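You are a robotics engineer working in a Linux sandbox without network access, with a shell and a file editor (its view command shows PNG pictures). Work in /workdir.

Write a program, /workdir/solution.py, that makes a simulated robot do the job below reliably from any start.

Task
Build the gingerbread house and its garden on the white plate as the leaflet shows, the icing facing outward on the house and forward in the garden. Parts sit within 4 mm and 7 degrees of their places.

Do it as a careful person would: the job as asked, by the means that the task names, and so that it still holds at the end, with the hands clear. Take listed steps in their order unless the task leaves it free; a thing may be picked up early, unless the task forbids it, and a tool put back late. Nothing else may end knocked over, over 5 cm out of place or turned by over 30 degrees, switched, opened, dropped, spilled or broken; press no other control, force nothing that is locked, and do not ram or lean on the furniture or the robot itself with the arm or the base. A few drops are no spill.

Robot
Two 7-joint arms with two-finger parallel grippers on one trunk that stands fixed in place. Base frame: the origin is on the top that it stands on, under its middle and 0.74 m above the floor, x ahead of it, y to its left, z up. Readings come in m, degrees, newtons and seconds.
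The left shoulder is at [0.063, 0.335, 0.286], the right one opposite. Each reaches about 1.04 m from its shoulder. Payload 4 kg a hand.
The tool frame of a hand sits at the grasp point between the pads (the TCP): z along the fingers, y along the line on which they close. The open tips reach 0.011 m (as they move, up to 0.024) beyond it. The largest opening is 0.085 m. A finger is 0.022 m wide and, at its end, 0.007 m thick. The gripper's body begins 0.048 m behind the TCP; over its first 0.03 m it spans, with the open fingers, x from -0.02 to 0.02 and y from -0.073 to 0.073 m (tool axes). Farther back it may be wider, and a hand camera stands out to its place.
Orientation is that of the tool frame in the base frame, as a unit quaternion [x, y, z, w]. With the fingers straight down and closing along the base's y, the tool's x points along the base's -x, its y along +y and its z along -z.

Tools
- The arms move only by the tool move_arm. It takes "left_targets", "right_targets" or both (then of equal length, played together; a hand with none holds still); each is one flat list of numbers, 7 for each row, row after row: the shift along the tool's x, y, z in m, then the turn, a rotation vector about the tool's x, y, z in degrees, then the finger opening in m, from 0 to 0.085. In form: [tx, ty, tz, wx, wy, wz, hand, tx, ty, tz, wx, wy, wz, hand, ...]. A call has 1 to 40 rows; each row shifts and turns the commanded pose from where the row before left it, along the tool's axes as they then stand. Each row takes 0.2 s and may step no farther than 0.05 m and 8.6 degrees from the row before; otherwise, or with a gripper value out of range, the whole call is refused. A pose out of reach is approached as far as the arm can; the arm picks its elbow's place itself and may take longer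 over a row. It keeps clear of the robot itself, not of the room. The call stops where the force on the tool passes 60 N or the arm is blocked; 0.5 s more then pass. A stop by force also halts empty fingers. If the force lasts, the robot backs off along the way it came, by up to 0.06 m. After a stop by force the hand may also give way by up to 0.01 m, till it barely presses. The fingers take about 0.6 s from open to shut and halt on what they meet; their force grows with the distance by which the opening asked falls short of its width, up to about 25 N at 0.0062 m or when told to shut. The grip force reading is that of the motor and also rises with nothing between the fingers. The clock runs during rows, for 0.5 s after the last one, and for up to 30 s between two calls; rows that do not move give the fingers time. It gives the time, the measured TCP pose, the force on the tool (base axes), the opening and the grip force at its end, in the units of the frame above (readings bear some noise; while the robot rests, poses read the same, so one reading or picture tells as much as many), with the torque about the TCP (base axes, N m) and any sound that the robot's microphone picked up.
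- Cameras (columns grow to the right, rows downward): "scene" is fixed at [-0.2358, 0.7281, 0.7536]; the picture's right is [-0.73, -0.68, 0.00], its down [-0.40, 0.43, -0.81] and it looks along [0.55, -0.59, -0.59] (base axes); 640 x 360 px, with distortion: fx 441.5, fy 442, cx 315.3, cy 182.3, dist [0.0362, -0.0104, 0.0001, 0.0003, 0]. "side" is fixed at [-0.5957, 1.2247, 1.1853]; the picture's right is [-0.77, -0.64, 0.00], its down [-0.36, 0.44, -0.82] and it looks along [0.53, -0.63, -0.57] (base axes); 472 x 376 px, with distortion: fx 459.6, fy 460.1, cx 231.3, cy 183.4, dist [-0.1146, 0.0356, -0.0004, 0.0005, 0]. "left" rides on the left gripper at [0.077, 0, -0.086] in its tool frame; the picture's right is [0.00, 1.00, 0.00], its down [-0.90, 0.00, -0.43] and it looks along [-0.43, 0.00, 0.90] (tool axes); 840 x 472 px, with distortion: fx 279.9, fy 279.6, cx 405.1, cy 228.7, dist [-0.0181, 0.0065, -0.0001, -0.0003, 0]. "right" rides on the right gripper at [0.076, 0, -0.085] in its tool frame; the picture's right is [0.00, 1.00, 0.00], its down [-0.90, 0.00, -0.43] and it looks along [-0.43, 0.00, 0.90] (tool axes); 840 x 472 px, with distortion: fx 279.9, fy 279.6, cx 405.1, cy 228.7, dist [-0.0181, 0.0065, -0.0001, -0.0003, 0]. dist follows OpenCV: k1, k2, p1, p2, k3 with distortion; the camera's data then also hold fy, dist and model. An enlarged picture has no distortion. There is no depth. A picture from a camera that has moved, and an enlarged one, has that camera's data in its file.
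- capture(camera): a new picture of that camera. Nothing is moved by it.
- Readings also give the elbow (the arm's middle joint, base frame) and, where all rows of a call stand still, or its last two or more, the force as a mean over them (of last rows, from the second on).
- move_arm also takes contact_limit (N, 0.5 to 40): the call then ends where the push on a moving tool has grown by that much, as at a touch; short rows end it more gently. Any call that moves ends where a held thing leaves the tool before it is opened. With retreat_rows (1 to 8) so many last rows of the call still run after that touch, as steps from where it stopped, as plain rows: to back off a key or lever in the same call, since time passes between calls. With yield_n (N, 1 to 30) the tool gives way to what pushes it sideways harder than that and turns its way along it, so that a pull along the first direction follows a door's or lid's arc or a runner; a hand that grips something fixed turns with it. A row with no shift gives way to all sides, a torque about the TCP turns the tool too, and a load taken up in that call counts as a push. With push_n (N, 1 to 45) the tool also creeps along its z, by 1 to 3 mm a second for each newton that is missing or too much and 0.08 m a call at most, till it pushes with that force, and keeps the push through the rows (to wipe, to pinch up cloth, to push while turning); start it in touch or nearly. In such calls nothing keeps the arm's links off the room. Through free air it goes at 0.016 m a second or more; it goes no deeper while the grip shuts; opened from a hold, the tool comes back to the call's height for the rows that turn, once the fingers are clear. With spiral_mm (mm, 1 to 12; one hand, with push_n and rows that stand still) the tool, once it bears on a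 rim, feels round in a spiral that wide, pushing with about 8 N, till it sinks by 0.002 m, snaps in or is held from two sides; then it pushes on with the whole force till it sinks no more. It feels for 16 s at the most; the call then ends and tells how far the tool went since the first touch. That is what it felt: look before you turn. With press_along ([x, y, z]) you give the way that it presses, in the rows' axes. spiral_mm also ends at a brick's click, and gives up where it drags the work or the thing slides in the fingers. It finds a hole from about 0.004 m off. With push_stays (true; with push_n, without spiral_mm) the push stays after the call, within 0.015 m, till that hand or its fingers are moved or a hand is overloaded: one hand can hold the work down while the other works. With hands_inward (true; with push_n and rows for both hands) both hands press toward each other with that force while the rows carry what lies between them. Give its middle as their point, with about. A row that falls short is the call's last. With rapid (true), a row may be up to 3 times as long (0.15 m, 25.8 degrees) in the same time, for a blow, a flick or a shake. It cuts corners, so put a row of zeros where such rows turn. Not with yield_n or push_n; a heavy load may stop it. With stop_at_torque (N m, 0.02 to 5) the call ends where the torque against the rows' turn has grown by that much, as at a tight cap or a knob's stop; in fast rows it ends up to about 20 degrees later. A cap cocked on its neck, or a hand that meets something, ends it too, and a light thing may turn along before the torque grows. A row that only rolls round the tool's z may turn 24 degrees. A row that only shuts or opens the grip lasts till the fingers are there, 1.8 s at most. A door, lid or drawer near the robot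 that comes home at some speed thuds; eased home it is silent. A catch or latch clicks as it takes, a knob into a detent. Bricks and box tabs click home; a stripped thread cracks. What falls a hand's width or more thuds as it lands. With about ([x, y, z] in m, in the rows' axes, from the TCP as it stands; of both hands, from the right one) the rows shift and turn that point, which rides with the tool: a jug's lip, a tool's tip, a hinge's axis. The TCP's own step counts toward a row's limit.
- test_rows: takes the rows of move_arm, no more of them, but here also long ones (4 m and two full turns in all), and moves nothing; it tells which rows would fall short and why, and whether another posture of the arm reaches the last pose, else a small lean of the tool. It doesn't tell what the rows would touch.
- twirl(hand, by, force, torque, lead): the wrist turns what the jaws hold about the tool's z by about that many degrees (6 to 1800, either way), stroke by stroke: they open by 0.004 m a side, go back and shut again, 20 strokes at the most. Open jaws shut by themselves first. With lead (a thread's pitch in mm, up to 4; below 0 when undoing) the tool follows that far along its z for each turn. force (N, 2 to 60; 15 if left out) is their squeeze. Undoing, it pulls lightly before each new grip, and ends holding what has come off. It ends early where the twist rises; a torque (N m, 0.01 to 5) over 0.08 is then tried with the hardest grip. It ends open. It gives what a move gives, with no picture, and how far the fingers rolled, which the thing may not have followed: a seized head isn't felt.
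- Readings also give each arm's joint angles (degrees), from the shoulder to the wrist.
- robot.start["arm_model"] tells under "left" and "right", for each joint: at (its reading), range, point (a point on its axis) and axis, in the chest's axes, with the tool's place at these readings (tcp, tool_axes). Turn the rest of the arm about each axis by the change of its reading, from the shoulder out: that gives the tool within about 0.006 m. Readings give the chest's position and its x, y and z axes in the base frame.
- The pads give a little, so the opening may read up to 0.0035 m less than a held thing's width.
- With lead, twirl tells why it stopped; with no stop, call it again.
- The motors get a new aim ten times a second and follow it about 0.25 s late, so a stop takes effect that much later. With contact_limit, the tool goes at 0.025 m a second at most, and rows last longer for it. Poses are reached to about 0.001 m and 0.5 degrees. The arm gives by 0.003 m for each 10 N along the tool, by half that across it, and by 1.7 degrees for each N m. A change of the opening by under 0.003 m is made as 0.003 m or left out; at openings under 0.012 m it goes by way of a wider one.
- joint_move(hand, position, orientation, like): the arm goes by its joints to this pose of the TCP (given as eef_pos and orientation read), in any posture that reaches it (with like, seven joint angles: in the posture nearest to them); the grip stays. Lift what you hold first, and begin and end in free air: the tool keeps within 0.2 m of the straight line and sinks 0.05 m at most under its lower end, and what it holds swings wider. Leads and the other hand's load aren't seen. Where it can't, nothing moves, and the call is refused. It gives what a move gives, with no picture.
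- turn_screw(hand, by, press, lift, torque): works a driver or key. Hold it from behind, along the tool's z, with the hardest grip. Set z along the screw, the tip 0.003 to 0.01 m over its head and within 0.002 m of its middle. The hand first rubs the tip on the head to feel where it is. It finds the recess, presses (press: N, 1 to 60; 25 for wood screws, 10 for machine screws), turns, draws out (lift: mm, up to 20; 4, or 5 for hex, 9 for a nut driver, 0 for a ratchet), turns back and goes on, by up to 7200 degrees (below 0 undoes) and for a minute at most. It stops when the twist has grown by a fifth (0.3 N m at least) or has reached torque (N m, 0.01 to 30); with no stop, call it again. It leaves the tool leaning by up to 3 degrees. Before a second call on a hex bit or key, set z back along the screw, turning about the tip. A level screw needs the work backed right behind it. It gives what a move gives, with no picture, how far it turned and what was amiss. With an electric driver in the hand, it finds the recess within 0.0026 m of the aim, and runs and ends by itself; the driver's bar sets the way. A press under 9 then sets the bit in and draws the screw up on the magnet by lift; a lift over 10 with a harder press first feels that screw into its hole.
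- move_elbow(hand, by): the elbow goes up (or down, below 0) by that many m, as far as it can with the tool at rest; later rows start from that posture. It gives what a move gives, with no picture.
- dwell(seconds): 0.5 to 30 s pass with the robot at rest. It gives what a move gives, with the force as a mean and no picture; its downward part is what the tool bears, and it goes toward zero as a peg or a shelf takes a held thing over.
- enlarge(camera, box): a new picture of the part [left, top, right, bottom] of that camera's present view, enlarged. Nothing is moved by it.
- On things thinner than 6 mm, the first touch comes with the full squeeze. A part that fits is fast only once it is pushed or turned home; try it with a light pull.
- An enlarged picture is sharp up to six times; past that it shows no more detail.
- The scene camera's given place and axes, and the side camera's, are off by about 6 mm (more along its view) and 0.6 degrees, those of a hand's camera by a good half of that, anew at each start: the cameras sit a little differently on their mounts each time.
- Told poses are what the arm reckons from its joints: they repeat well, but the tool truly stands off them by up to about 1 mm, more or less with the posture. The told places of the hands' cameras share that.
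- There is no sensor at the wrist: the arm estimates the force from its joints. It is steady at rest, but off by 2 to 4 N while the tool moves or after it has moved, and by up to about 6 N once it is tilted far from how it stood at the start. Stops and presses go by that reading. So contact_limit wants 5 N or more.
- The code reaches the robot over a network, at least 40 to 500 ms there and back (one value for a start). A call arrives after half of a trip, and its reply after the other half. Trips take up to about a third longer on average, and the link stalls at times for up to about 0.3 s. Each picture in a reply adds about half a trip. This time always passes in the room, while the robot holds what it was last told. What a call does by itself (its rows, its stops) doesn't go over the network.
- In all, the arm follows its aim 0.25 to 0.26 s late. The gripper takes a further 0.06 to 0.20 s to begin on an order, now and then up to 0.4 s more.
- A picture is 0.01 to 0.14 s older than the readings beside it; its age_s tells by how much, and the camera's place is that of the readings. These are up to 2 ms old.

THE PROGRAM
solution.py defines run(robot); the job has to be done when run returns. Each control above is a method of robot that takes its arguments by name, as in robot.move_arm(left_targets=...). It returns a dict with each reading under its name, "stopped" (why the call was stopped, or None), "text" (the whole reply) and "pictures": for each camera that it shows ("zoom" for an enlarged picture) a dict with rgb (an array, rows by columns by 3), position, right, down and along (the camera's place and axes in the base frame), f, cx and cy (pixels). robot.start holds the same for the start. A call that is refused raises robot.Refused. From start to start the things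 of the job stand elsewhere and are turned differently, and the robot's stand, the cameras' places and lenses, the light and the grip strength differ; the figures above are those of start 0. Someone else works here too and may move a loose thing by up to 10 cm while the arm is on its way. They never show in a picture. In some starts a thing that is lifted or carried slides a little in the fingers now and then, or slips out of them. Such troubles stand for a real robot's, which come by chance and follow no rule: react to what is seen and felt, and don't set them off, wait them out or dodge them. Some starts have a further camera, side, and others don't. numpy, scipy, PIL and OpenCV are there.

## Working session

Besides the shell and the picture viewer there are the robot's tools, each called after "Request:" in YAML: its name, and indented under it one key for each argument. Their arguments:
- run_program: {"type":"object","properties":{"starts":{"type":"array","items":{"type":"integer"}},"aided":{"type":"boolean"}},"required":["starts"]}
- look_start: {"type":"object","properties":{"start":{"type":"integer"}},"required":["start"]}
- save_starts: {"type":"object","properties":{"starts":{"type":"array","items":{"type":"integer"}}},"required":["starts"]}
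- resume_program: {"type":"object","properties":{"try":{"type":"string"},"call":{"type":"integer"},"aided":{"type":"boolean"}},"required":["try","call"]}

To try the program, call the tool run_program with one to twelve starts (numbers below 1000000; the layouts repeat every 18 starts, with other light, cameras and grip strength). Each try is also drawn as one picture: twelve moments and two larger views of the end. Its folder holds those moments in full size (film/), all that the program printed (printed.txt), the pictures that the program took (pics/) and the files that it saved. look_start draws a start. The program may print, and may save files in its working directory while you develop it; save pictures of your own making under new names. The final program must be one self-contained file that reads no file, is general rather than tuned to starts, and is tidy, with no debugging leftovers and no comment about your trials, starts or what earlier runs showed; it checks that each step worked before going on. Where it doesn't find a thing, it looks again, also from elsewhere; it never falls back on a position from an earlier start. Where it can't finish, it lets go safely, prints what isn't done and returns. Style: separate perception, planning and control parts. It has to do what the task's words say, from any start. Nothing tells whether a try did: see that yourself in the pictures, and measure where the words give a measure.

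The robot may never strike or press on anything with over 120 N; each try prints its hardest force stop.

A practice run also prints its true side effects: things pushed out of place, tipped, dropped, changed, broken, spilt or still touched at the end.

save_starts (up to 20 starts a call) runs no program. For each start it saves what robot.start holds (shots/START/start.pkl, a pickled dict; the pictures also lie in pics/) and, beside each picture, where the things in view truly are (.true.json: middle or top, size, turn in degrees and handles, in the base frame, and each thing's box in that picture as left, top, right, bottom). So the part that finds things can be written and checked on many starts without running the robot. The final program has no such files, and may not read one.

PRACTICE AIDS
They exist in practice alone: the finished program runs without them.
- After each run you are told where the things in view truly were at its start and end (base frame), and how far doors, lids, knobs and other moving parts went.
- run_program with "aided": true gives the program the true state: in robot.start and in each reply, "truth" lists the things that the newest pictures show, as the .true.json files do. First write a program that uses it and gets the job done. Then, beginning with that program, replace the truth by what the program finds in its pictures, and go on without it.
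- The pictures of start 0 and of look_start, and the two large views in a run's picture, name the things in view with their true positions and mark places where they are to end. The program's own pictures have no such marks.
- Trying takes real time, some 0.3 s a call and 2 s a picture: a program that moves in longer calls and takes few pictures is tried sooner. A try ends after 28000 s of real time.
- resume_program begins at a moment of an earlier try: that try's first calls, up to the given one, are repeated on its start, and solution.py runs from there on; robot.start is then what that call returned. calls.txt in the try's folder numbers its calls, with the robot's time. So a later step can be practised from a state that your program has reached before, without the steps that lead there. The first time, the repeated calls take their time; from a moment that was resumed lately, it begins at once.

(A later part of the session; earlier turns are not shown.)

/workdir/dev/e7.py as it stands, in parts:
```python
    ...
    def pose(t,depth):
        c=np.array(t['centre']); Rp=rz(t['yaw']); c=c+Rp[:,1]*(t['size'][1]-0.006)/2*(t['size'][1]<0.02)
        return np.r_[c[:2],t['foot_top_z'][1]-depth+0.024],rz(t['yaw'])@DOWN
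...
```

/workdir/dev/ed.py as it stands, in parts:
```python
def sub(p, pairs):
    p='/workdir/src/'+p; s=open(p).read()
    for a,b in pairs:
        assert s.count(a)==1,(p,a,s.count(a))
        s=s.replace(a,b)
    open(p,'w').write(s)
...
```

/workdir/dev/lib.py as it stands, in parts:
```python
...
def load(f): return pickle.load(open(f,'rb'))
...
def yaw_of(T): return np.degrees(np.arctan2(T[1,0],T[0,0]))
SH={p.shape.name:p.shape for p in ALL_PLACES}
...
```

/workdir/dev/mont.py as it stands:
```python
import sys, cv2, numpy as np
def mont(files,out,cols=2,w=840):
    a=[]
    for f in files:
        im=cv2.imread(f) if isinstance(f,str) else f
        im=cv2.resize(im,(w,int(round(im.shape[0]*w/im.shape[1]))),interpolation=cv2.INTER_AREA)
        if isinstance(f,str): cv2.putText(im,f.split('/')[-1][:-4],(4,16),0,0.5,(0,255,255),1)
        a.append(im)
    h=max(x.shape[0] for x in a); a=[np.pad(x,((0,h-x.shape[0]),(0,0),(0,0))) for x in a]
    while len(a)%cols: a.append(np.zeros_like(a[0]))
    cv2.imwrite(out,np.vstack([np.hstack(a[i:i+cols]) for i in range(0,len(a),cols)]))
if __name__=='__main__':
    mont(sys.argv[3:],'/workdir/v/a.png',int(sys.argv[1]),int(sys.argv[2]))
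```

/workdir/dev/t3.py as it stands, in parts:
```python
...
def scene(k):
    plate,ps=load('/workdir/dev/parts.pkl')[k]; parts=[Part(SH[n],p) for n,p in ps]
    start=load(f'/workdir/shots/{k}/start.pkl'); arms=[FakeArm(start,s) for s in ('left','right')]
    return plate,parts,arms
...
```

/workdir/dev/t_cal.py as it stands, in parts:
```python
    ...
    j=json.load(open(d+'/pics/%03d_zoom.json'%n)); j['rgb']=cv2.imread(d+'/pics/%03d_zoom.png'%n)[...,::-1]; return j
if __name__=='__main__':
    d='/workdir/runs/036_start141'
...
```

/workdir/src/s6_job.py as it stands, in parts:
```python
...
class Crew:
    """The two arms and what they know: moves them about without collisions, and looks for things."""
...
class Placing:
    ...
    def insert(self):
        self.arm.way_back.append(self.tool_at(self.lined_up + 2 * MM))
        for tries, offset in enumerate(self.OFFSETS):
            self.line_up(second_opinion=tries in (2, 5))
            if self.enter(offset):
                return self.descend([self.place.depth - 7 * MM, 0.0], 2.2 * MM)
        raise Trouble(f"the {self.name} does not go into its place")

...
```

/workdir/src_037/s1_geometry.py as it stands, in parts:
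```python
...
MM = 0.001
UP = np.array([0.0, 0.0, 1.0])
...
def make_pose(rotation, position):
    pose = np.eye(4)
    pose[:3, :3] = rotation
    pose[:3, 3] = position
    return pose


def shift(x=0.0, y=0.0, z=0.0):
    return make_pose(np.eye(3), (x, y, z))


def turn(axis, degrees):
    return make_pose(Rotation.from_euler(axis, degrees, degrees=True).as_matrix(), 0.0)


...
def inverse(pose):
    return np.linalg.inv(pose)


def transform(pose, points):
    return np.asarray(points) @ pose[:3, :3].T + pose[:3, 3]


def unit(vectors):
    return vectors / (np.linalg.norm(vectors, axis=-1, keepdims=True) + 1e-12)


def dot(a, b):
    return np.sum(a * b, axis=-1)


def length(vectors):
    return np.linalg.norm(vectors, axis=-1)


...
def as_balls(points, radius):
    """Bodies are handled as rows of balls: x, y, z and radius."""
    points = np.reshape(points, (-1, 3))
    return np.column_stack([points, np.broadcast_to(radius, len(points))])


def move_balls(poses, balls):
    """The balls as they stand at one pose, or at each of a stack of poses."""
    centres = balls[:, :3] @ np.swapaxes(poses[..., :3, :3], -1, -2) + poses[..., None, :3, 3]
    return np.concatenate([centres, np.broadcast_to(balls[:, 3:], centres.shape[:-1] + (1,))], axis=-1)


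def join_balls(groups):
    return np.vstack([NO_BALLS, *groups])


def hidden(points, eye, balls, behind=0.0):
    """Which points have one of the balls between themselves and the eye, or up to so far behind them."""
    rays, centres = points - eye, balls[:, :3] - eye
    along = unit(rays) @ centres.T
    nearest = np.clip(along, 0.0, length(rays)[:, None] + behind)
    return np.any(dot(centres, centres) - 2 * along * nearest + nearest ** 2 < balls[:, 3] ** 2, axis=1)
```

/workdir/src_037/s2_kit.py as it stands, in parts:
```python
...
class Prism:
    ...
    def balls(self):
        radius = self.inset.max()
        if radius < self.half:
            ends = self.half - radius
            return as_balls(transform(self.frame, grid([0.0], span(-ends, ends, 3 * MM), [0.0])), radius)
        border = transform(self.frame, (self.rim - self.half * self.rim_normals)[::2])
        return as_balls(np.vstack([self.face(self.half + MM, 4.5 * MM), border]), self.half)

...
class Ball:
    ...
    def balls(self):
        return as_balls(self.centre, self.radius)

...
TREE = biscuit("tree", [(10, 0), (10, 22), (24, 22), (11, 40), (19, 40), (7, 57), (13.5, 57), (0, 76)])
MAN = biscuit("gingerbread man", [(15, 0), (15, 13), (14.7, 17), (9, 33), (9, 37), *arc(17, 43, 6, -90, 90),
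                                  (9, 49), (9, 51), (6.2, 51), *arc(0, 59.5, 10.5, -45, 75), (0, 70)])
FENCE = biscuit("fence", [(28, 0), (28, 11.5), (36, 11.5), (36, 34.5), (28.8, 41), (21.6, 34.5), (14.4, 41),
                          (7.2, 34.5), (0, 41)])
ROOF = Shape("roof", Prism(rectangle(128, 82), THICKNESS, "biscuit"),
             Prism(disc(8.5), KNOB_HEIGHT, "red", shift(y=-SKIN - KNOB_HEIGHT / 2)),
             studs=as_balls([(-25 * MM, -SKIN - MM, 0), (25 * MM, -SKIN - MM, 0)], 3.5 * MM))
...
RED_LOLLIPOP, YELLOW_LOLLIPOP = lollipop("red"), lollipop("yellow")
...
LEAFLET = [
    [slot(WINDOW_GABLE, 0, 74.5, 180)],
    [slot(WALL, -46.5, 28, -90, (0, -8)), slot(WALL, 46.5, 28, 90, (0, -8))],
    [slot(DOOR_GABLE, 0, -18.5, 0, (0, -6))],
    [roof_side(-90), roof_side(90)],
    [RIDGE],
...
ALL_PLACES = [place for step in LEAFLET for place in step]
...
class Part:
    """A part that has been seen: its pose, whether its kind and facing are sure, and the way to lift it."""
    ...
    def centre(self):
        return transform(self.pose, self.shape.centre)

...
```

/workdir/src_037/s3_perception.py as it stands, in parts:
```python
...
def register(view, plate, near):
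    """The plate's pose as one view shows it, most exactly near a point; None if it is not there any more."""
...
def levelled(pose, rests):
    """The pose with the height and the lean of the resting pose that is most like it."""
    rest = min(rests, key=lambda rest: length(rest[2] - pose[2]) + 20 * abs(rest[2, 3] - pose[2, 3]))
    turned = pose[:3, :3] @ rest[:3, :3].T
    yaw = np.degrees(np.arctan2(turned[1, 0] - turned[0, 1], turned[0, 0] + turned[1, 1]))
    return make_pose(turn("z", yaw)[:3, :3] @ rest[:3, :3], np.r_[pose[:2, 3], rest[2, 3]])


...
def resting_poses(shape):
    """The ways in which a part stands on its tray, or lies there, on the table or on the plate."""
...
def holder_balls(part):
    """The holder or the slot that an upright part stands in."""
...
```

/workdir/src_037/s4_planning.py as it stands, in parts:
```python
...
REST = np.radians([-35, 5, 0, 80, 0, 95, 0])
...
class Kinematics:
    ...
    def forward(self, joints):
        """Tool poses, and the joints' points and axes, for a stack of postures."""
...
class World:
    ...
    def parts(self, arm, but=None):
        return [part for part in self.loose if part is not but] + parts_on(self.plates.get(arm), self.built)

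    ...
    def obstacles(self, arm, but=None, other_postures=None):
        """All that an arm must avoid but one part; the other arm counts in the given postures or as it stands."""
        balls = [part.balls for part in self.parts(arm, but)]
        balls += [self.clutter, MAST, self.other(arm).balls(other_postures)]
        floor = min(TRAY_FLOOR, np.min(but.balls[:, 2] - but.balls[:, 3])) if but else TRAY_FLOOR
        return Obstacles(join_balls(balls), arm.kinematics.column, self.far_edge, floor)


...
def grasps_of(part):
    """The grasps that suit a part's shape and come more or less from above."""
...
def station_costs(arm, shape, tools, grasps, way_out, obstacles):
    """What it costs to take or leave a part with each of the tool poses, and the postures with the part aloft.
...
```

```bash
cd /workdir; cat > dev/memtop.py <<'E'
"""Peak traced memory inside chosen functions during a replay."""
import sys,tracemalloc,functools,collections,atexit
sys.path.insert(0,'/workdir/dev')
import lib
G=vars(lib); top=collections.Counter()
def wrap(owner,name):
    f=getattr(owner,name)
    @functools.wraps(f)
    def g(*a,**k):
        base=tracemalloc.get_traced_memory()[0]; tracemalloc.reset_peak()
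        r=f(*a,**k); top[name]=max(top[name],(tracemalloc.get_traced_memory()[1]-base)/2**20); return r
    setattr(owner,name,g)
for n in ('hidden','colour_maps','robust_step','find_plate'): wrap(lib,n)
wrap(lib.Obstacles,'gap'); wrap(lib.Kinematics,'body'); wrap(lib.Kinematics,'solve'); wrap(lib.Hull,'candidates')
tracemalloc.start()
atexit.register(lambda:print({k:round(v) for k,v in top.items()}))
exec(open('/workdir/dev/replay.py').read())
E
time python3 dev/memtop.py runs/037_start156 12 | tail -3
```

```text
    == window gable by left cost 1.3
pic 15 rss 259 peak 604 cpu 98
{'colour_maps': 40, 'body': 0, 'gap': 9, 'solve': 1, 'hidden': 346, 'robust_step': 10, 'find_plate': 1, 'candidates': 22}
real	1m25.232s
user	1m36.460s
sys	0m2.114s
```

```bash
cd /workdir/dev; python3 - <<'E'
from ed import *
sub('s1_geometry.py',[("""    rays, centres = points - eye, balls[:, :3] - eye
    along = unit(rays) @ centres.T
    nearest = np.clip(along, 0.0, length(rays)[:, None] + behind)
    return np.any(dot(centres, centres) - 2 * along * nearest + nearest ** 2 < balls[:, 3] ** 2, axis=1)
""","""    def blocked(rays):
        along = unit(rays) @ centres.T
        nearest = np.clip(along, 0.0, length(rays)[:, None] + behind)
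        return np.any(nearest * (2 * along - nearest) > tangents_squared, axis=1)

    centres = balls[:, :3] - eye
    tangents_squared = dot(centres, centres) - balls[:, 3] ** 2
    batches = np.array_split(points - eye, len(points) * len(balls) // 50_000 + 1)
    return np.concatenate([blocked(rays) for rays in batches])
""")])
E
cd ..; python3 dev/replay.py runs/037_start156 12 | tail -8
cd runs/037_start154; python3 - <<'E'
import os,re
calls=[l.split() for l in open('calls.txt') if 'enlarge' in l]
pics=sorted((f for f in os.listdir('pics') if f.endswith('zoom.png')),key=lambda f:int(f.split('_')[0]))
print(len(calls),len(pics))
for c,p in zip(calls,pics):
    if 880<float(c[1])<1250: print(c[0],c[1],p[:-9],end=' | ')
E
echo; awk '$2>900 && $2<1200 {printf "%s:%s:%s  ", $1,$2,$4} END{print ""}' calls.txt
```

```text
pic 11 rss 219 peak 269 cpu 17
    found ['fence', 'red lollipop', 'fence', 'gingerbread man', 'yellow lollipop', 'tree', 'tree', 'candy stick']
pic 12 rss 222 peak 269 cpu 34
pic 13 rss 222 peak 269 cpu 34
pic 14 rss 226 peak 269 cpu 34
    found ['roof', 'roof', 'side wall', 'side wall', 'door gable', 'window gable']
    == window gable by left cost 1.3
pic 15 rss 222 peak 269 cpu 52
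208 208
513 893.8 560 | 514 894.4 561 | 517 900.0 564 | 518 900.6 565 | 521 903.3 568 | 522 904.0 569 | 526 907.6 573 | 527 908.3 574 | 532 914.5 579 | 533 915.2 580 | 541 936.2 589 | 543 938.8 591 | 546 943.1 594 | 555 988.1 604 | 561 1005.9 610 | 563 1008.4 612 | 565 1011.8 614 | 570 1024.1 619 | 572 1026.5 622 | 574 1029.9 624 | 579 1043.5 629 | 581 1046.0 631 | 584 1050.3 634 | 591 1092.4 642 | 597 1109.9 648 | 599 1112.5 650 | 601 1115.8 652 | 605 1126.3 656 | 607 1128.7 658 | 609 1132.0 660 | 614 1145.3 666 | 616 1147.7 668 | 619 1152.0 671 | 626 1194.3 678 | 632 1211.9 685 | 634 1214.5 687 | 637 1218.7 690 | 641 1229.5 694 | 643 1231.9 696 | 645 1235.2 698 | 650 1248.8 703 | 
518:900.6:enlarge  519:902.4:move_arm  520:903.2:move_arm  521:903.3:enlarge  522:904.0:enlarge  523:905.7:move_arm  524:906.7:move_arm  525:907.5:move_arm  526:907.6:enlarge  527:908.3:enlarge  528:910.0:move_arm  529:911.0:move_arm  530:912.2:move_arm  531:914.4:move_arm  532:914.5:enlarge  533:915.2:enlarge  534:918.9:joint_move  535:920.3:move_arm  536:922.8:joint_move  537:925.2:joint_move  538:928.9:joint_move  539:932.5:joint_move  540:936.1:joint_move  541:936.2:enlarge  542:938.6:joint_move  543:938.8:enlarge  544:941.0:joint_move  545:943.0:joint_move  546:943.1:enlarge  547:973.9:move_arm  548:976.1:joint_move  549:977.0:joint_move  550:977.8:joint_move  551:979.4:move_arm  552:982.1:joint_move  553:985.2:joint_move  554:988.0:joint_move  555:988.1:enlarge  556:994.2:joint_move  557:996.6:joint_move  558:999.9:joint_move  559:1002.9:joint_move  560:1005.8:joint_move  561:1005.9:enlarge  562:1008.3:joint_move  563:1008.4:enlarge  564:1011.7:joint_move  565:1011.8:enlarge  566:1017.0:joint_move  567:1019.4:joint_move  568:1021.6:joint_move  569:1024.0:joint_move  570:1024.1:enlarge  571:1026.4:joint_move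  572:1026.5:enlarge  573:1029.8:joint_move  574:1029.9:enlarge  575:1034.3:joint_move  576:1037.4:joint_move  577:1040.4:joint_move  578:1043.4:joint_move  579:1043.5:enlarge  580:1045.9:joint_move  581:1046.0:enlarge  582:1048.2:joint_move  583:1050.2:joint_move  584:1050.3:enlarge  585:1081.2:move_arm  586:1083.3:joint_move  587:1084.1:joint_move  588:1086.7:joint_move  589:1089.8:joint_move  590:1092.3:joint_move  591:1092.4:enlarge  592:1098.0:joint_move  593:1100.5:joint_move  594:1103.8:joint_move  595:1106.9:joint_move  596:1109.8:joint_move  597:1109.9:enlarge  598:1112.3:joint_move  599:1112.5:enlarge  600:1115.7:joint_move  601:1115.8:enlarge  602:1120.2:joint_move  603:1123.2:joint_move  604:1126.2:joint_move  605:1126.3:enlarge  606:1128.6:joint_move  607:1128.7:enlarge  608:1131.9:joint_move  609:1132.0:enlarge  610:1136.0:joint_move  611:1139.2:joint_move  612:1142.2:joint_move  613:1145.2:joint_move  614:1145.3:enlarge  615:1147.6:joint_move  616:1147.7:enlarge  617:1150.0:joint_move  618:1151.9:joint_move  619:1152.0:enlarge  620:1182.9:move_arm  621:1185.1:joint_move  622:1186.0:joint_move  623:1188.6:joint_move  624:1191.6:joint_move  625:1194.2:joint_move  626:1194.3:enlarge  
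```

View /workdir/runs/037_start154/film.png

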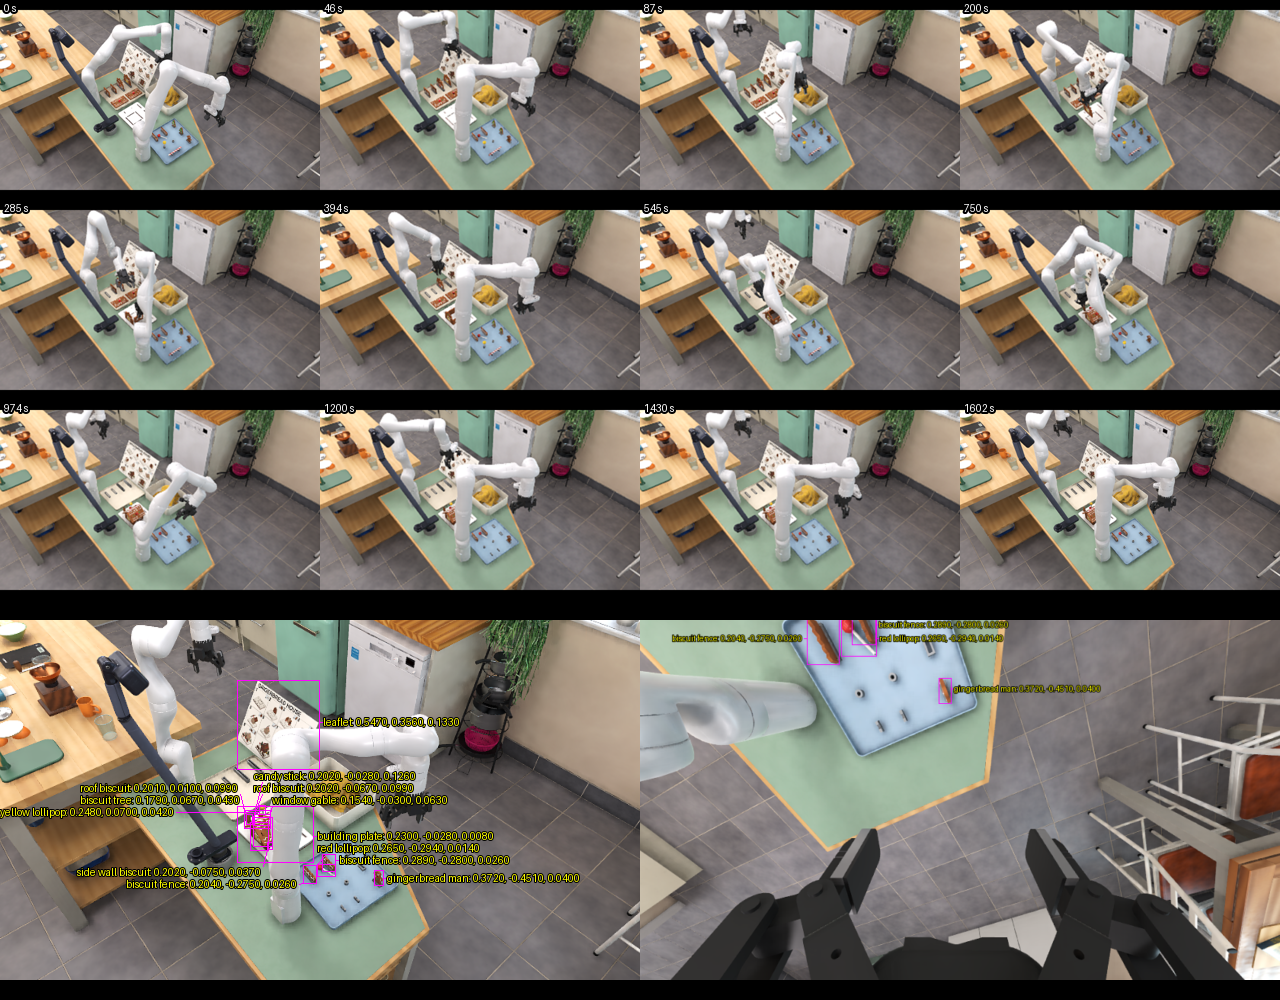

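```bash
cd /workdir/runs/037_start154/pics; ls | grep zoom.png | head -16 | tr '\n' ' '; f=$(ls | grep zoom.png | sed -n '10p;11p' | tr '\n' ' '); python3 /workdir/dev/mont.py 3 640 $f 589_zoom.png 591_zoom.png 594_zoom.png 629_zoom.png; sed -n 150,262p /workdir/src/s2_kit.py
```

```text
009_zoom.png 013_zoom.png 017_zoom.png 021_zoom.png 023_zoom.png 030_zoom.png 033_zoom.png 038_zoom.png 040_zoom.png 044_zoom.png 047_zoom.png 050_zoom.png 057_zoom.png 059_zoom.png 061_zoom.png 067_zoom.png 
class Plate:
    """The building plate: its origin is the middle of its top, and its front is toward -y."""
    name = "plate"
    HALF, WHITE_SIDE = np.array([125.0, 100.0]) * MM, 11.1 * MM
    SLOTS = [(0, 74.5, 100.7, 7.3), (0, -18.5, 100.7, 7.3), (-46.5, 28, 7.6, 69), (46.5, 28, 7.6, 69),
             (-96, 50, 21, 7.6), (96, 50, 21, 7.6), (-73, -78, 57, 7.6), (73, -78, 57, 7.6), (0, -78, 31, 7.6)]
    HOLES = [(-98, -20), (98, -20)]

    def __init__(self):
        cuts = [rectangle(w, h) + np.array([x, y]) * MM for x, y, w, h in self.SLOTS]
        cuts += [disc(3.25)[::2] + np.array(hole) * MM for hole in self.HOLES]
        points, normals = walk(mirrored([self.HALF * [1, -1] / MM, self.HALF / MM]), 3 * MM)
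        straight = (self.HALF - np.abs(points)).max(1) > 22 * MM
        edges = [(points[straight], normals[straight])] + [walk(cut[::-1], 2 * MM) for cut in cuts]
        self.rim, self.rim_normals = (np.insert(np.vstack(a), 2, 0.0, axis=1) for a in zip(*edges))
        self.outer, self.centre = np.arange(len(self.rim)) < straight.sum(), np.zeros(3)

    def contours(self, eye):
        """The edges of the white top. Where a white side is seen, its upper and its lower edge take turns."""
        facing, odd = self.outer * dot(unit(eye - self.rim), self.rim_normals), np.arange(len(self.rim)) % 2 > 0
        for colour, depth, chosen in (("white", 0.0, facing < 0.02), ("top to side", 0.0, (facing > 0.12) & odd),
                                      ("side to base", self.WHITE_SIDE, (facing > 0.12) & ~odd)):
            points, outward = self.rim[chosen] - depth * UP, self.rim_normals[chosen]
            yield colour, points, sight_normals(points, np.cross(outward, UP), outward, eye)


def biscuit(name, right_half):
    return Shape(name, Prism(mirrored(right_half), THICKNESS, "biscuit"), foot=right_half[0][0] * MM)


def lollipop(colour):
    stick = Prism(disc(2.75), 52 * MM, "stick", shift(z=26 * MM) @ turn("x", 90))
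    return Shape(colour + " lollipop", Ball((0, 0, BALL_HEIGHT), BALL_RADIUS, colour), stick)


GABLE_OUTLINE = [(50, 0), (50, 66), (35, 81), (40.3, 86.3), (40.8, 89.7), (33.7, 96.8), (30.3, 96.3), (25, 91),
                 (0, 116)]
PLATE = Plate()
WINDOW_GABLE = biscuit("window gable", GABLE_OUTLINE)
DOOR_GABLE = biscuit("door gable", GABLE_OUTLINE)
WALL = biscuit("side wall", [(34, 0), (34, 11.5), (42, 11.5), (42, 64)])
TREE = biscuit("tree", [(10, 0), (10, 22), (24, 22), (11, 40), (19, 40), (7, 57), (13.5, 57), (0, 76)])
MAN = biscuit("gingerbread man", [(15, 0), (15, 13), (14.7, 17), (9, 33), (9, 37), *arc(17, 43, 6, -90, 90),
                                  (9, 49), (9, 51), (6.2, 51), *arc(0, 59.5, 10.5, -45, 75), (0, 70)])
FENCE = biscuit("fence", [(28, 0), (28, 11.5), (36, 11.5), (36, 34.5), (28.8, 41), (21.6, 34.5), (14.4, 41),
                          (7.2, 34.5), (0, 41)])
ROOF = Shape("roof", Prism(rectangle(128, 82), THICKNESS, "biscuit"),
             Prism(disc(8.5), KNOB_HEIGHT, "red", shift(y=-SKIN - KNOB_HEIGHT / 2)),
             studs=as_balls([(-25 * MM, -SKIN - MM, 0), (25 * MM, -SKIN - MM, 0)], 3.5 * MM))
CANDY = Shape("candy stick", Prism(disc(CANDY_RADIUS / MM), 110 * MM, "striped", turn("z", 90)))
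RED_LOLLIPOP, YELLOW_LOLLIPOP = lollipop("red"), lollipop("yellow")
UPRIGHT_BISCUITS = (WINDOW_GABLE, DOOR_GABLE, WALL, TREE, MAN, FENCE)
LOLLIPOPS = (RED_LOLLIPOP, YELLOW_LOLLIPOP)


@dataclass(eq=False)
class Place:
    """Where a part belongs in the plate's frame, the way out of there and how deep it engages.

    A part comes down a little aside of its place where it has to pass close to a neighbour. It is lined up
    where it hangs clear of the rim by enough to be seen well, and it is let go a short drop above its place.
    """
    shape: Shape
    pose: np.ndarray
    way_out: np.ndarray
    depth: float
    aside: tuple = (0.0, 0.0, 0.0)
    clear: float = 3 * MM
    drop: float = 0.6 * MM

    def holds(self, pose):
        """Whether a part with this pose in the plate's frame is seated.

        A lollipop leans a little in its hole. It is judged by its ball, as its stick is as white as the plate.
        """
        off = inverse(self.pose) @ pose
        if self.shape in LOLLIPOPS:
            moved = transform(off, BALL_HEIGHT * UP) - BALL_HEIGHT * UP
            return length(moved[:2]) < 7 * MM and abs(moved[2]) < 3.2 * MM
        along, across, upright = np.diag(off)[:3]
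        cosine = {CANDY: abs(along), ROOF: min(abs(along), across)}.get(self.shape, min(along, across, upright))
        moved = length(transform(off, self.shape.centre) - self.shape.centre)
        return moved < 3.2 * MM and cosine > np.cos(np.radians(5))


def slot(shape, x, y, yaw=0, aside=(0, 0)):
    pose = shift(x * MM, y * MM, -SLOT_DEPTH) @ turn("z", yaw)
    return Place(shape, pose, UP, SLOT_DEPTH, (aside[0] * MM, aside[1] * MM, 0.0))


def roof_side(yaw):
    frame = shift(y=28 * MM, z=-SLOT_DEPTH) @ turn("z", yaw)
    pose = frame @ shift(y=-30 * MM, z=86 * MM) @ turn("x", -45) @ shift(y=-SKIN)
    return Place(ROOF, pose, -pose[:3, 1], 10.3 * MM, drop=MM)


RIDGE = Place(CANDY, shift(y=28 * MM, z=121.8 * MM - SLOT_DEPTH) @ turn("z", 90), UP, 8 * MM,
              clear=14 * MM, drop=2.2 * MM)
LEAFLET = [
    [slot(WINDOW_GABLE, 0, 74.5, 180)],
    [slot(WALL, -46.5, 28, -90, (0, -8)), slot(WALL, 46.5, 28, 90, (0, -8))],
    [slot(DOOR_GABLE, 0, -18.5, 0, (0, -6))],
    [roof_side(-90), roof_side(90)],
    [RIDGE],
    [slot(TREE, -96, 50, 0, (-5, 0)), slot(TREE, 96, 50, 0, (5, 0))],
    [slot(YELLOW_LOLLIPOP, 98, -20), slot(RED_LOLLIPOP, -98, -20)],
    [slot(FENCE, -73, -78), slot(FENCE, 73, -78), slot(MAN, 0, -78)],
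]
ALL_PLACES = [place for step in LEAFLET for place in step]
BEARING_PLACES = ALL_PLACES[:ALL_PLACES.index(RIDGE)]
```

View /workdir/v/a.png

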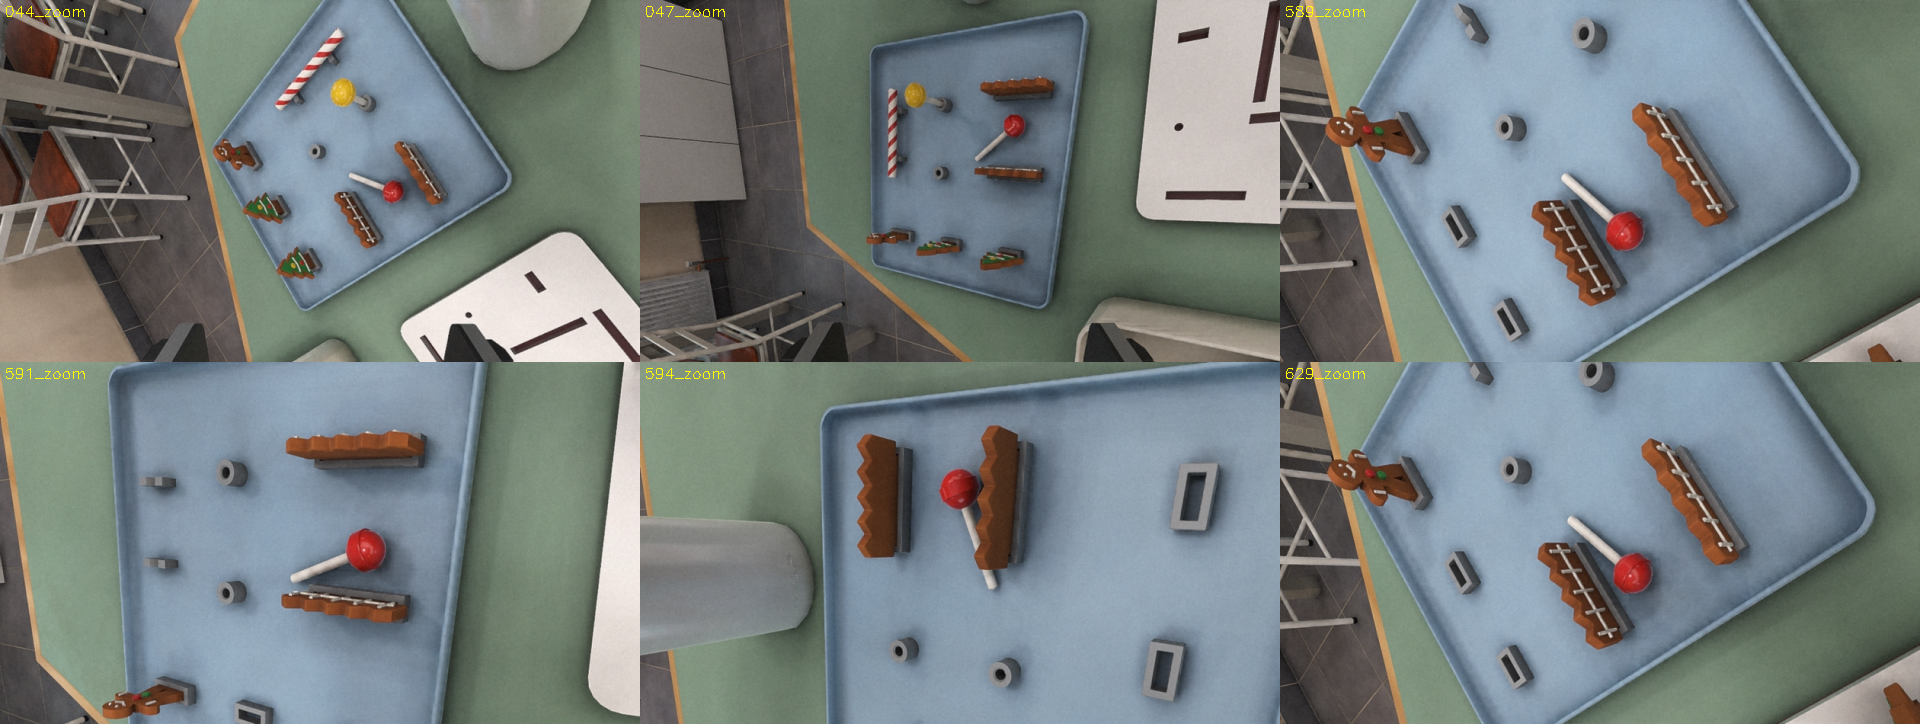

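```bash
cd /workdir; sed -n 1,30p src/s2_kit.py; sed -n 95,149p src/s2_kit.py; sed -n 262,300p src/s2_kit.py; python3 - <<'E'
import sys; sys.path.insert(0,'dev')
from lib import *
plate,ps=load('dev/parts.pkl')[10]
print(plate[:3,3])
for n,p in ps: print(n,p[:3,3]*1000,yaw_of(p),p[:3,2])
E
cat dev/dbg.py
```

```text
# ==================================================================================================
# The kit: its shapes and the leaflet's plan
# ==================================================================================================

THICKNESS = 6.9 * MM
SKIN = THICKNESS / 2
TRAY_FLOOR = 5.0 * MM
HOLDER_HEIGHT = 12.0 * MM
PLATE_TOP = 16.0 * MM
SLOT_DEPTH = 11.5 * MM
BALL_RADIUS = 11.7 * MM
BALL_HEIGHT = 61.5 * MM
KNOB_HEIGHT = 16.0 * MM
CANDY_RADIUS = 5.5 * MM
CANDY_RESTS = 15.5 * MM


def mirrored(right_half):
    """A counter-clockwise outline from its right half, given in millimetres from the bottom up."""
    left_half = [(-x, z) for x, z in reversed(right_half) if x > 0]
    return np.array(list(right_half) + left_half) * MM


def arc(x, z, radius, first, last):
    return [(x + radius * np.cos(a), z + radius * np.sin(a)) for a in np.radians(span(first, last, 15))]


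def disc(radius):
    return np.array(arc(0, 0, radius, 0, 360)[:-1]) * MM

            points.append(self.rim[side_seen != face_seen] + sign * self.half * y_axis)
            tangents.append(np.cross(normals, y_axis))
            outward.append(normals if face_seen else np.tile(sign * y_axis, (len(normals), 1)))
        seen = dot(eye - self.corners, np.cross(y_axis, self.sides)) > 0
        before = np.roll(self.sides, 1, axis=0)
        convex = np.cross(before, self.sides)[:, 1] < 0
        across = span(MM - self.half, self.half - MM, 1.6 * MM)[:, None] * y_axis
        for i in np.flatnonzero(convex & (seen != np.roll(seen, 1))):
            points.append(self.corners[i] + across)
            tangents.append(np.tile(y_axis, (len(across), 1)))
            outward.append(np.tile(before[i] - self.sides[i], (len(across), 1)))
        points = np.vstack(points)
        normals = sight_normals(points, np.vstack(tangents), np.vstack(outward), eye)
        return transform(self.frame, points), normals @ self.frame[:3, :3].T


class Ball:
    def __init__(self, centre, radius, colour):
        self.centre, self.radius, self.colour = np.array(centre), radius, colour

    def contains(self, points):
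        return np.linalg.norm(points - self.centre, axis=-1) < self.radius

    def balls(self):
        return as_balls(self.centre, self.radius)

    def contour(self, eye):
        sine = self.radius / np.linalg.norm(eye - self.centre)
        axes = np.linalg.svd((eye - self.centre)[None])[2][1:]
        around = np.array(arc(0, 0, 1, 0, 360)[:-1] + arc(0, 0, 1, 7.5, 352.5)) @ axes
        normals = sine * unit(eye - self.centre) + np.sqrt(1 - sine ** 2) * around
        return self.centre + self.radius * normals, normals


class Shape:
    """A part in its own frame: x along it, z up from its foot, the icing toward -y."""

    def __init__(self, name, *solids, foot=0.0, studs=NO_BALLS):
        self.name, self.solids, self.foot = name, solids, foot
        self.balls = join_balls([studs] + [solid.balls() for solid in solids])
        self.centre = (self.balls[:, :3].min(0) + self.balls[:, :3].max(0)) * [0, 0.5, 0.5]

    def contains(self, points):
        return np.any([solid.contains(points) for solid in self.solids], axis=0)

    def contours(self, eye):
        """For each colour, the points of the silhouette and their sight normals."""
        reach = np.geomspace(0.7, 90, 22) * MM
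        for solid in self.solids:
            points, normals = solid.contour(eye)
            beside = points + 0.7 * MM * normals
            rays = beside[:, None] + np.r_[-reach, reach][:, None] * unit(eye - beside)[:, None]
            free = ~self.contains(rays).any(1)
            yield solid.colour, points[free], normals[free]


@dataclass(eq=False)
class Part:
    """A part that has been seen: its pose, whether its kind and facing are sure, and the way to lift it."""
    shape: Shape
    pose: np.ndarray
    sure: bool = True
    way_out: np.ndarray = field(default_factory=UP.copy)

    @property
    def centre(self):
        return transform(self.pose, self.shape.centre)

    @property
    def balls(self):
        return move_balls(self.pose, self.shape.balls)

    @property
    def foot_ends(self):
        return transform(self.pose, np.array([(-1, 0, 0), (1, 0, 0)]) * self.shape.foot)

    @property
    def lies(self):
        return self.shape not in (ROOF, CANDY) and self.pose[2, 2] < 0.7


[ 0.23 -0.03  0.02]
roof [361.28 199.22   6.91] -0.09495645255051999 [ 0.  1. -0.]
roof [216.91 199.29   7.24] -0.22203622096121917 [0.   1.   0.01]
side wall [249.2  334.7    3.96] -90.10362833939107 [ 0. -0.  1.]
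side wall [183.98 334.58   4.36] -90.08899991965065 [0. 0. 1.]
door gable [319.35 334.86   4.43] -90.14731224511901 [-0. -0.  1.]
window gable [394.17 334.18   4.14] -90.17781350285735 [0. 0. 1.]
red lollipop [ 270.4  -329.97    8.41] 122.32300099121537 [-0.53  0.84  0.15]
fence [ 202.85 -274.19    4.02] -93.60622014226173 [0. 0. 1.]
fence [ 287.66 -279.45    4.05] -93.4927463054967 [ 0.01 -0.    1.  ]
gingerbread man [ 372.06 -450.14    5.04] -93.51574750025047 [0. 0. 1.]
yellow lollipop [ 206.66 -374.37    5.44] -115.95196269517133 [ 0. -0.  1.]
tree [ 377.67 -365.12    4.97] -93.33061863910017 [-0.   -0.01  1.  ]
tree [ 382.8  -280.07    4.89] -93.6976281808029 [ 0. -0.  1.]
candy stick [ 237.61 -451.05   22.15] 176.47451665334566 [-0.01  0.    1.  ]

# ---- development only ----
import pickle, time, traceback, os
np.set_printoptions(suppress=True, precision=2, linewidth=200)
_D = dict(n=0, t=0.0, calls=0, truth=None, f=None)
def log(*a):
    if _D['f']: print('[%4.0f c%d]' % (_D['t'], _D['calls']), *a, file=_D['f'], flush=True)
def yaw_of(T): return round(float(np.degrees(np.arctan2(T[1, 0], T[0, 0]))), 2)
def step6(T): return step_of(T) * [1e3, 1e3, 1e3, 57.3, 57.3, 57.3]
def noted(arm, reply):
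    _D['t'] = reply['time']
    if reply.get('stopped'): log('STOPPED', arm.side, reply['stopped'], arm.force)
    for line in reply['text'].split('\n'):
        if any(w in line for w in ('sound', 'thud', 'crack', 'click', 'snap', 'short', 'reach')) and _D['calls']: log('TEXT', line[:300])
def begin(robot):
    _D['f'] = open('log.txt', 'w')
    for name in ('move_arm', 'joint_move', 'enlarge', 'capture', 'dwell'):
        def wrap(fn, name=name):
            def call(**kw):
                _D['calls'] += 1
                try: r = fn(**kw)
                except Exception as e:
                    log('REFUSED', name, str(e)[:300], {k: np.round(v, 3) for k, v in kw.items() if k in ('position', 'like')}); raise
                if r.get('truth') and name in ('enlarge', 'capture'): _D['truth'] = r['truth']
                return r
            return call
        setattr(robot, name, wrap(getattr(robot, name)))
def keep(name, view, items=(), edges=None, dots=None):
    _D['n'] += 1
    base = 'k%03d_%s' % (_D['n'], name)
    rgb = view.rgb.astype(np.uint8)
    pickle.dump(dict(png=cv2.imencode('.png', rgb)[1], pose=view.pose, told=view.told, f=view.f, middle=view.middle, blockers=view.blockers,
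                     items=[(s.name, p) for s, p in items], truth=_D['truth']), open(base + '.pkl', 'wb'))
    im = rgb[..., ::-1].copy()
    extra = dots
    dots = lambda P, c: [cv2.circle(im, tuple(int(v) for v in np.clip(u, -1e6, 1e6)), 14, c, -1, cv2.LINE_AA, 4) for u in np.round(view.project(P) * 16)]
    for shape, pose in items:
        for c, p, n in shape.contours(transform(inverse(pose), view.eye)):
            if len(p): dots(transform(pose, p), (255, 0, 255))
    for e, c in ((edges, (255, 255, 0)), (getattr(view, 'plate_trace', None), (0, 200, 0))):
        if e is not None and len(e.points): dots(e.points + e.offsets[:, None] * e.normals, c)
    if extra is not None and len(extra): dots(extra, (0, 0, 255))
    cv2.imwrite(base + '.jpg', im, [cv2.IMWRITE_JPEG_QUALITY, 88])
    log('   >', base)
def report_parts(parts):
    for p in parts: log('   found', p.shape.name, p.centre * 1e3, yaw_of(p.pose), 'q %.2f' % getattr(p, 'quality', 0), p.sure)
def give_up(setbacks): return setbacks.total() >= _D.get('limit', 5)
def restore(job): pass
def save_state(job):
    w = job.world
    pickle.dump(dict(calls=_D['calls'], plates={a.side: p for a, p in w.plates.items()}, loose=[(p.shape.name, p.pose, p.sure) for p in w.loose],
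                     built={ALL_PLACES.index(k): v for k, v in w.built.items()}, vacant=w.vacant, far=w.far_edge,
                     arms={a.side: (a.mount, a.correction, a.opening, a.kinematics.__dict__) for a in w.arms}), open('state%02d_c%d.pkl' % (len(w.built), _D['calls']), 'wb'))
    log('STATE', len(w.built))
    if len(w.built) >= _D.get('stop', 99): raise SystemExit
_run = run
def run(robot):
    try: _run(robot)
    except SystemExit: pass
    except Exception:
        log(traceback.format_exc()); print(traceback.format_exc()[-600:])
```

```bash
cd /workdir; cat > dev/lolly.py <<'E'
"""Scenes at the lollipop step, with the red lollipop lying anywhere on its tray."""
import sys; sys.path.insert(0,'/workdir/dev')
from lib import *
class R:
    def __init__(s,k): s.start=load(f'/workdir/shots/{k}/start.pkl')
RED_PLACE=LEAFLET[6][1]
def scene(k):
    plate,ps=load('/workdir/dev/parts.pkl')[k]; crew=Crew(R(k)); w=crew.world
    for a in w.arms:
        a.joints=REST.copy(); a.pose=a.kinematics.forward(REST[None])[0][0]; w.plates[a]=plate
    parts=[Part(SH[n],levelled(p,resting_poses(SH[n]))) for n,p in ps]
    w.loose=[p for p in parts if p.shape in (FENCE,MAN)]
    w.built={pl:pl.pose for pl in ALL_PLACES[:ALL_PLACES.index(RED_PLACE)]}
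    w.vacant=[p.centre for p in parts if p.shape is ROOF]
    w.far_edge=max(p.balls[:,0].max() for p in parts)
    trees=sorted([p for p in parts if p.shape is TREE],key=lambda p:p.centre[1]); man=[p for p in parts if p.shape is MAN][0]
    y=unit((trees[1].centre-man.centre)*[1,1,0]); x=np.cross(y,UP)
    tray=make_pose(np.column_stack([x,y,UP]),trees[0].centre*[1,1,0]-0.094*x)
    holders=[holder_balls(p) for p in parts if p.shape in (TREE,FENCE,MAN,YELLOW_LOLLIPOP)]
    posts=as_balls([(0.0,-0.021,0.012),(-0.044-0.03,-0.095,0.012),(-0.044+0.03,-0.095,0.012)],0.006)
    w.clutter=join_balls(holders+[move_balls(tray,posts)])
    return crew,tray
def lying(x,y,yaw): return Part(RED_LOLLIPOP,shift(x,y)@turn('z',yaw)@shift(x=-0.036)@resting_poses(RED_LOLLIPOP)[0])
def touches(part,w):
    other=join_balls([w.clutter]+[p.balls for p in w.loose if p is not part]); b=part.balls
    return (np.linalg.norm(b[:,None,:3]-other[None,:,:3],axis=2)-b[:,3:]-other[:,3]).min()
def pick_cost(w,part,arm):
    best={}; grasps=grasps_of(part); ob=w.obstacles(arm,part,REST[None])
    for grip in dict.fromkeys(g.grip for g in grasps):
        gs=[g for g in grasps if g.grip is grip]
        c,_=station_costs(arm,part.shape,part.pose@np.array([g.tool for g in gs]),gs,UP,ob); best[grip]=(c+[g.cost for g in gs]).min()
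    return min(best.values())
if __name__=='__main__':
    crew,tray=scene(10); w=crew.world
    p=lying(0.265,-0.294,110); w.loose.append(p); t=time.time()
    print('154: gap',touches(p,w),[pick_cost(w,p,a) for a in w.arms],time.time()-t)
    w.loose=[q for q in w.loose if q is p or np.linalg.norm(q.centre-p.centre)>0.05]; print('without fence',[pick_cost(w,p,a) for a in w.arms])
    rng=np.random.default_rng(1); out=[]
    for i in range(int(sys.argv[1])):
        k=i%18; crew,tray=scene(k); w=crew.world
        while True:
            p=lying(*transform(tray,[*rng.uniform(-0.085,0.085,2),0])[:2],rng.uniform(0,360))
            if touches(p,w)>0: break
        g=touches(p,w); near=min(w.loose,key=lambda q:cKDTree(q.balls[:,:3]).query(p.balls[:,:3])[0].min()); w.loose.append(p)
        c=pick_cost(w,p,w.arms[0]); c2=c3=c
        if c>12:
            c2=pick_cost(w,p,w.arms[1]); w.loose.remove(near); c3=pick_cost(w,p,w.arms[0])
            print(k,transform(inverse(tray),p.centre)[:2]*1e3,'gap %.0f'%(g/MM),'right %.1f left %.1f; without %s %.1f'%(c,c2,near.shape.name,c3),flush=True)
        out.append((c,min(c,c2),c3))
    out=np.array(out); print('blocked',np.isinf(out).mean(0))
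E
time python3 dev/lolly.py 150
```

```text
154: gap 0.004771672823288488 [np.float64(inf), np.float64(inf)] 1.0367319583892822
without fence [np.float64(9.94257405128103), np.float64(5.054836938171744)]
2 [-43.65  41.5 ] gap 20 right inf left 6.3; without fence 3.9
17 [ 80.42 -20.66] gap 4 right inf left 7.8; without gingerbread man inf
3 [-51.59  87.09] gap 20 right inf left inf; without fence 5.3
10 [-35.81  43.91] gap 18 right inf left inf; without fence 6.6
2 [ 52.35 -77.27] gap 4 right inf left 9.8; without gingerbread man 7.0
4 [-48.03  43.25] gap 13 right inf left inf; without fence 7.7
16 [-0.58 21.28] gap 7 right inf left 6.9; without fence 6.9
7 [-12.59  28.14] gap 7 right inf left 8.0; without fence 9.4
12 [-53.74  50.8 ] gap 6 right inf left inf; without fence 7.8
blocked [0.06 0.03 0.01]
real	1m53.076s
user	1m50.551s
sys	0m0.654s
```

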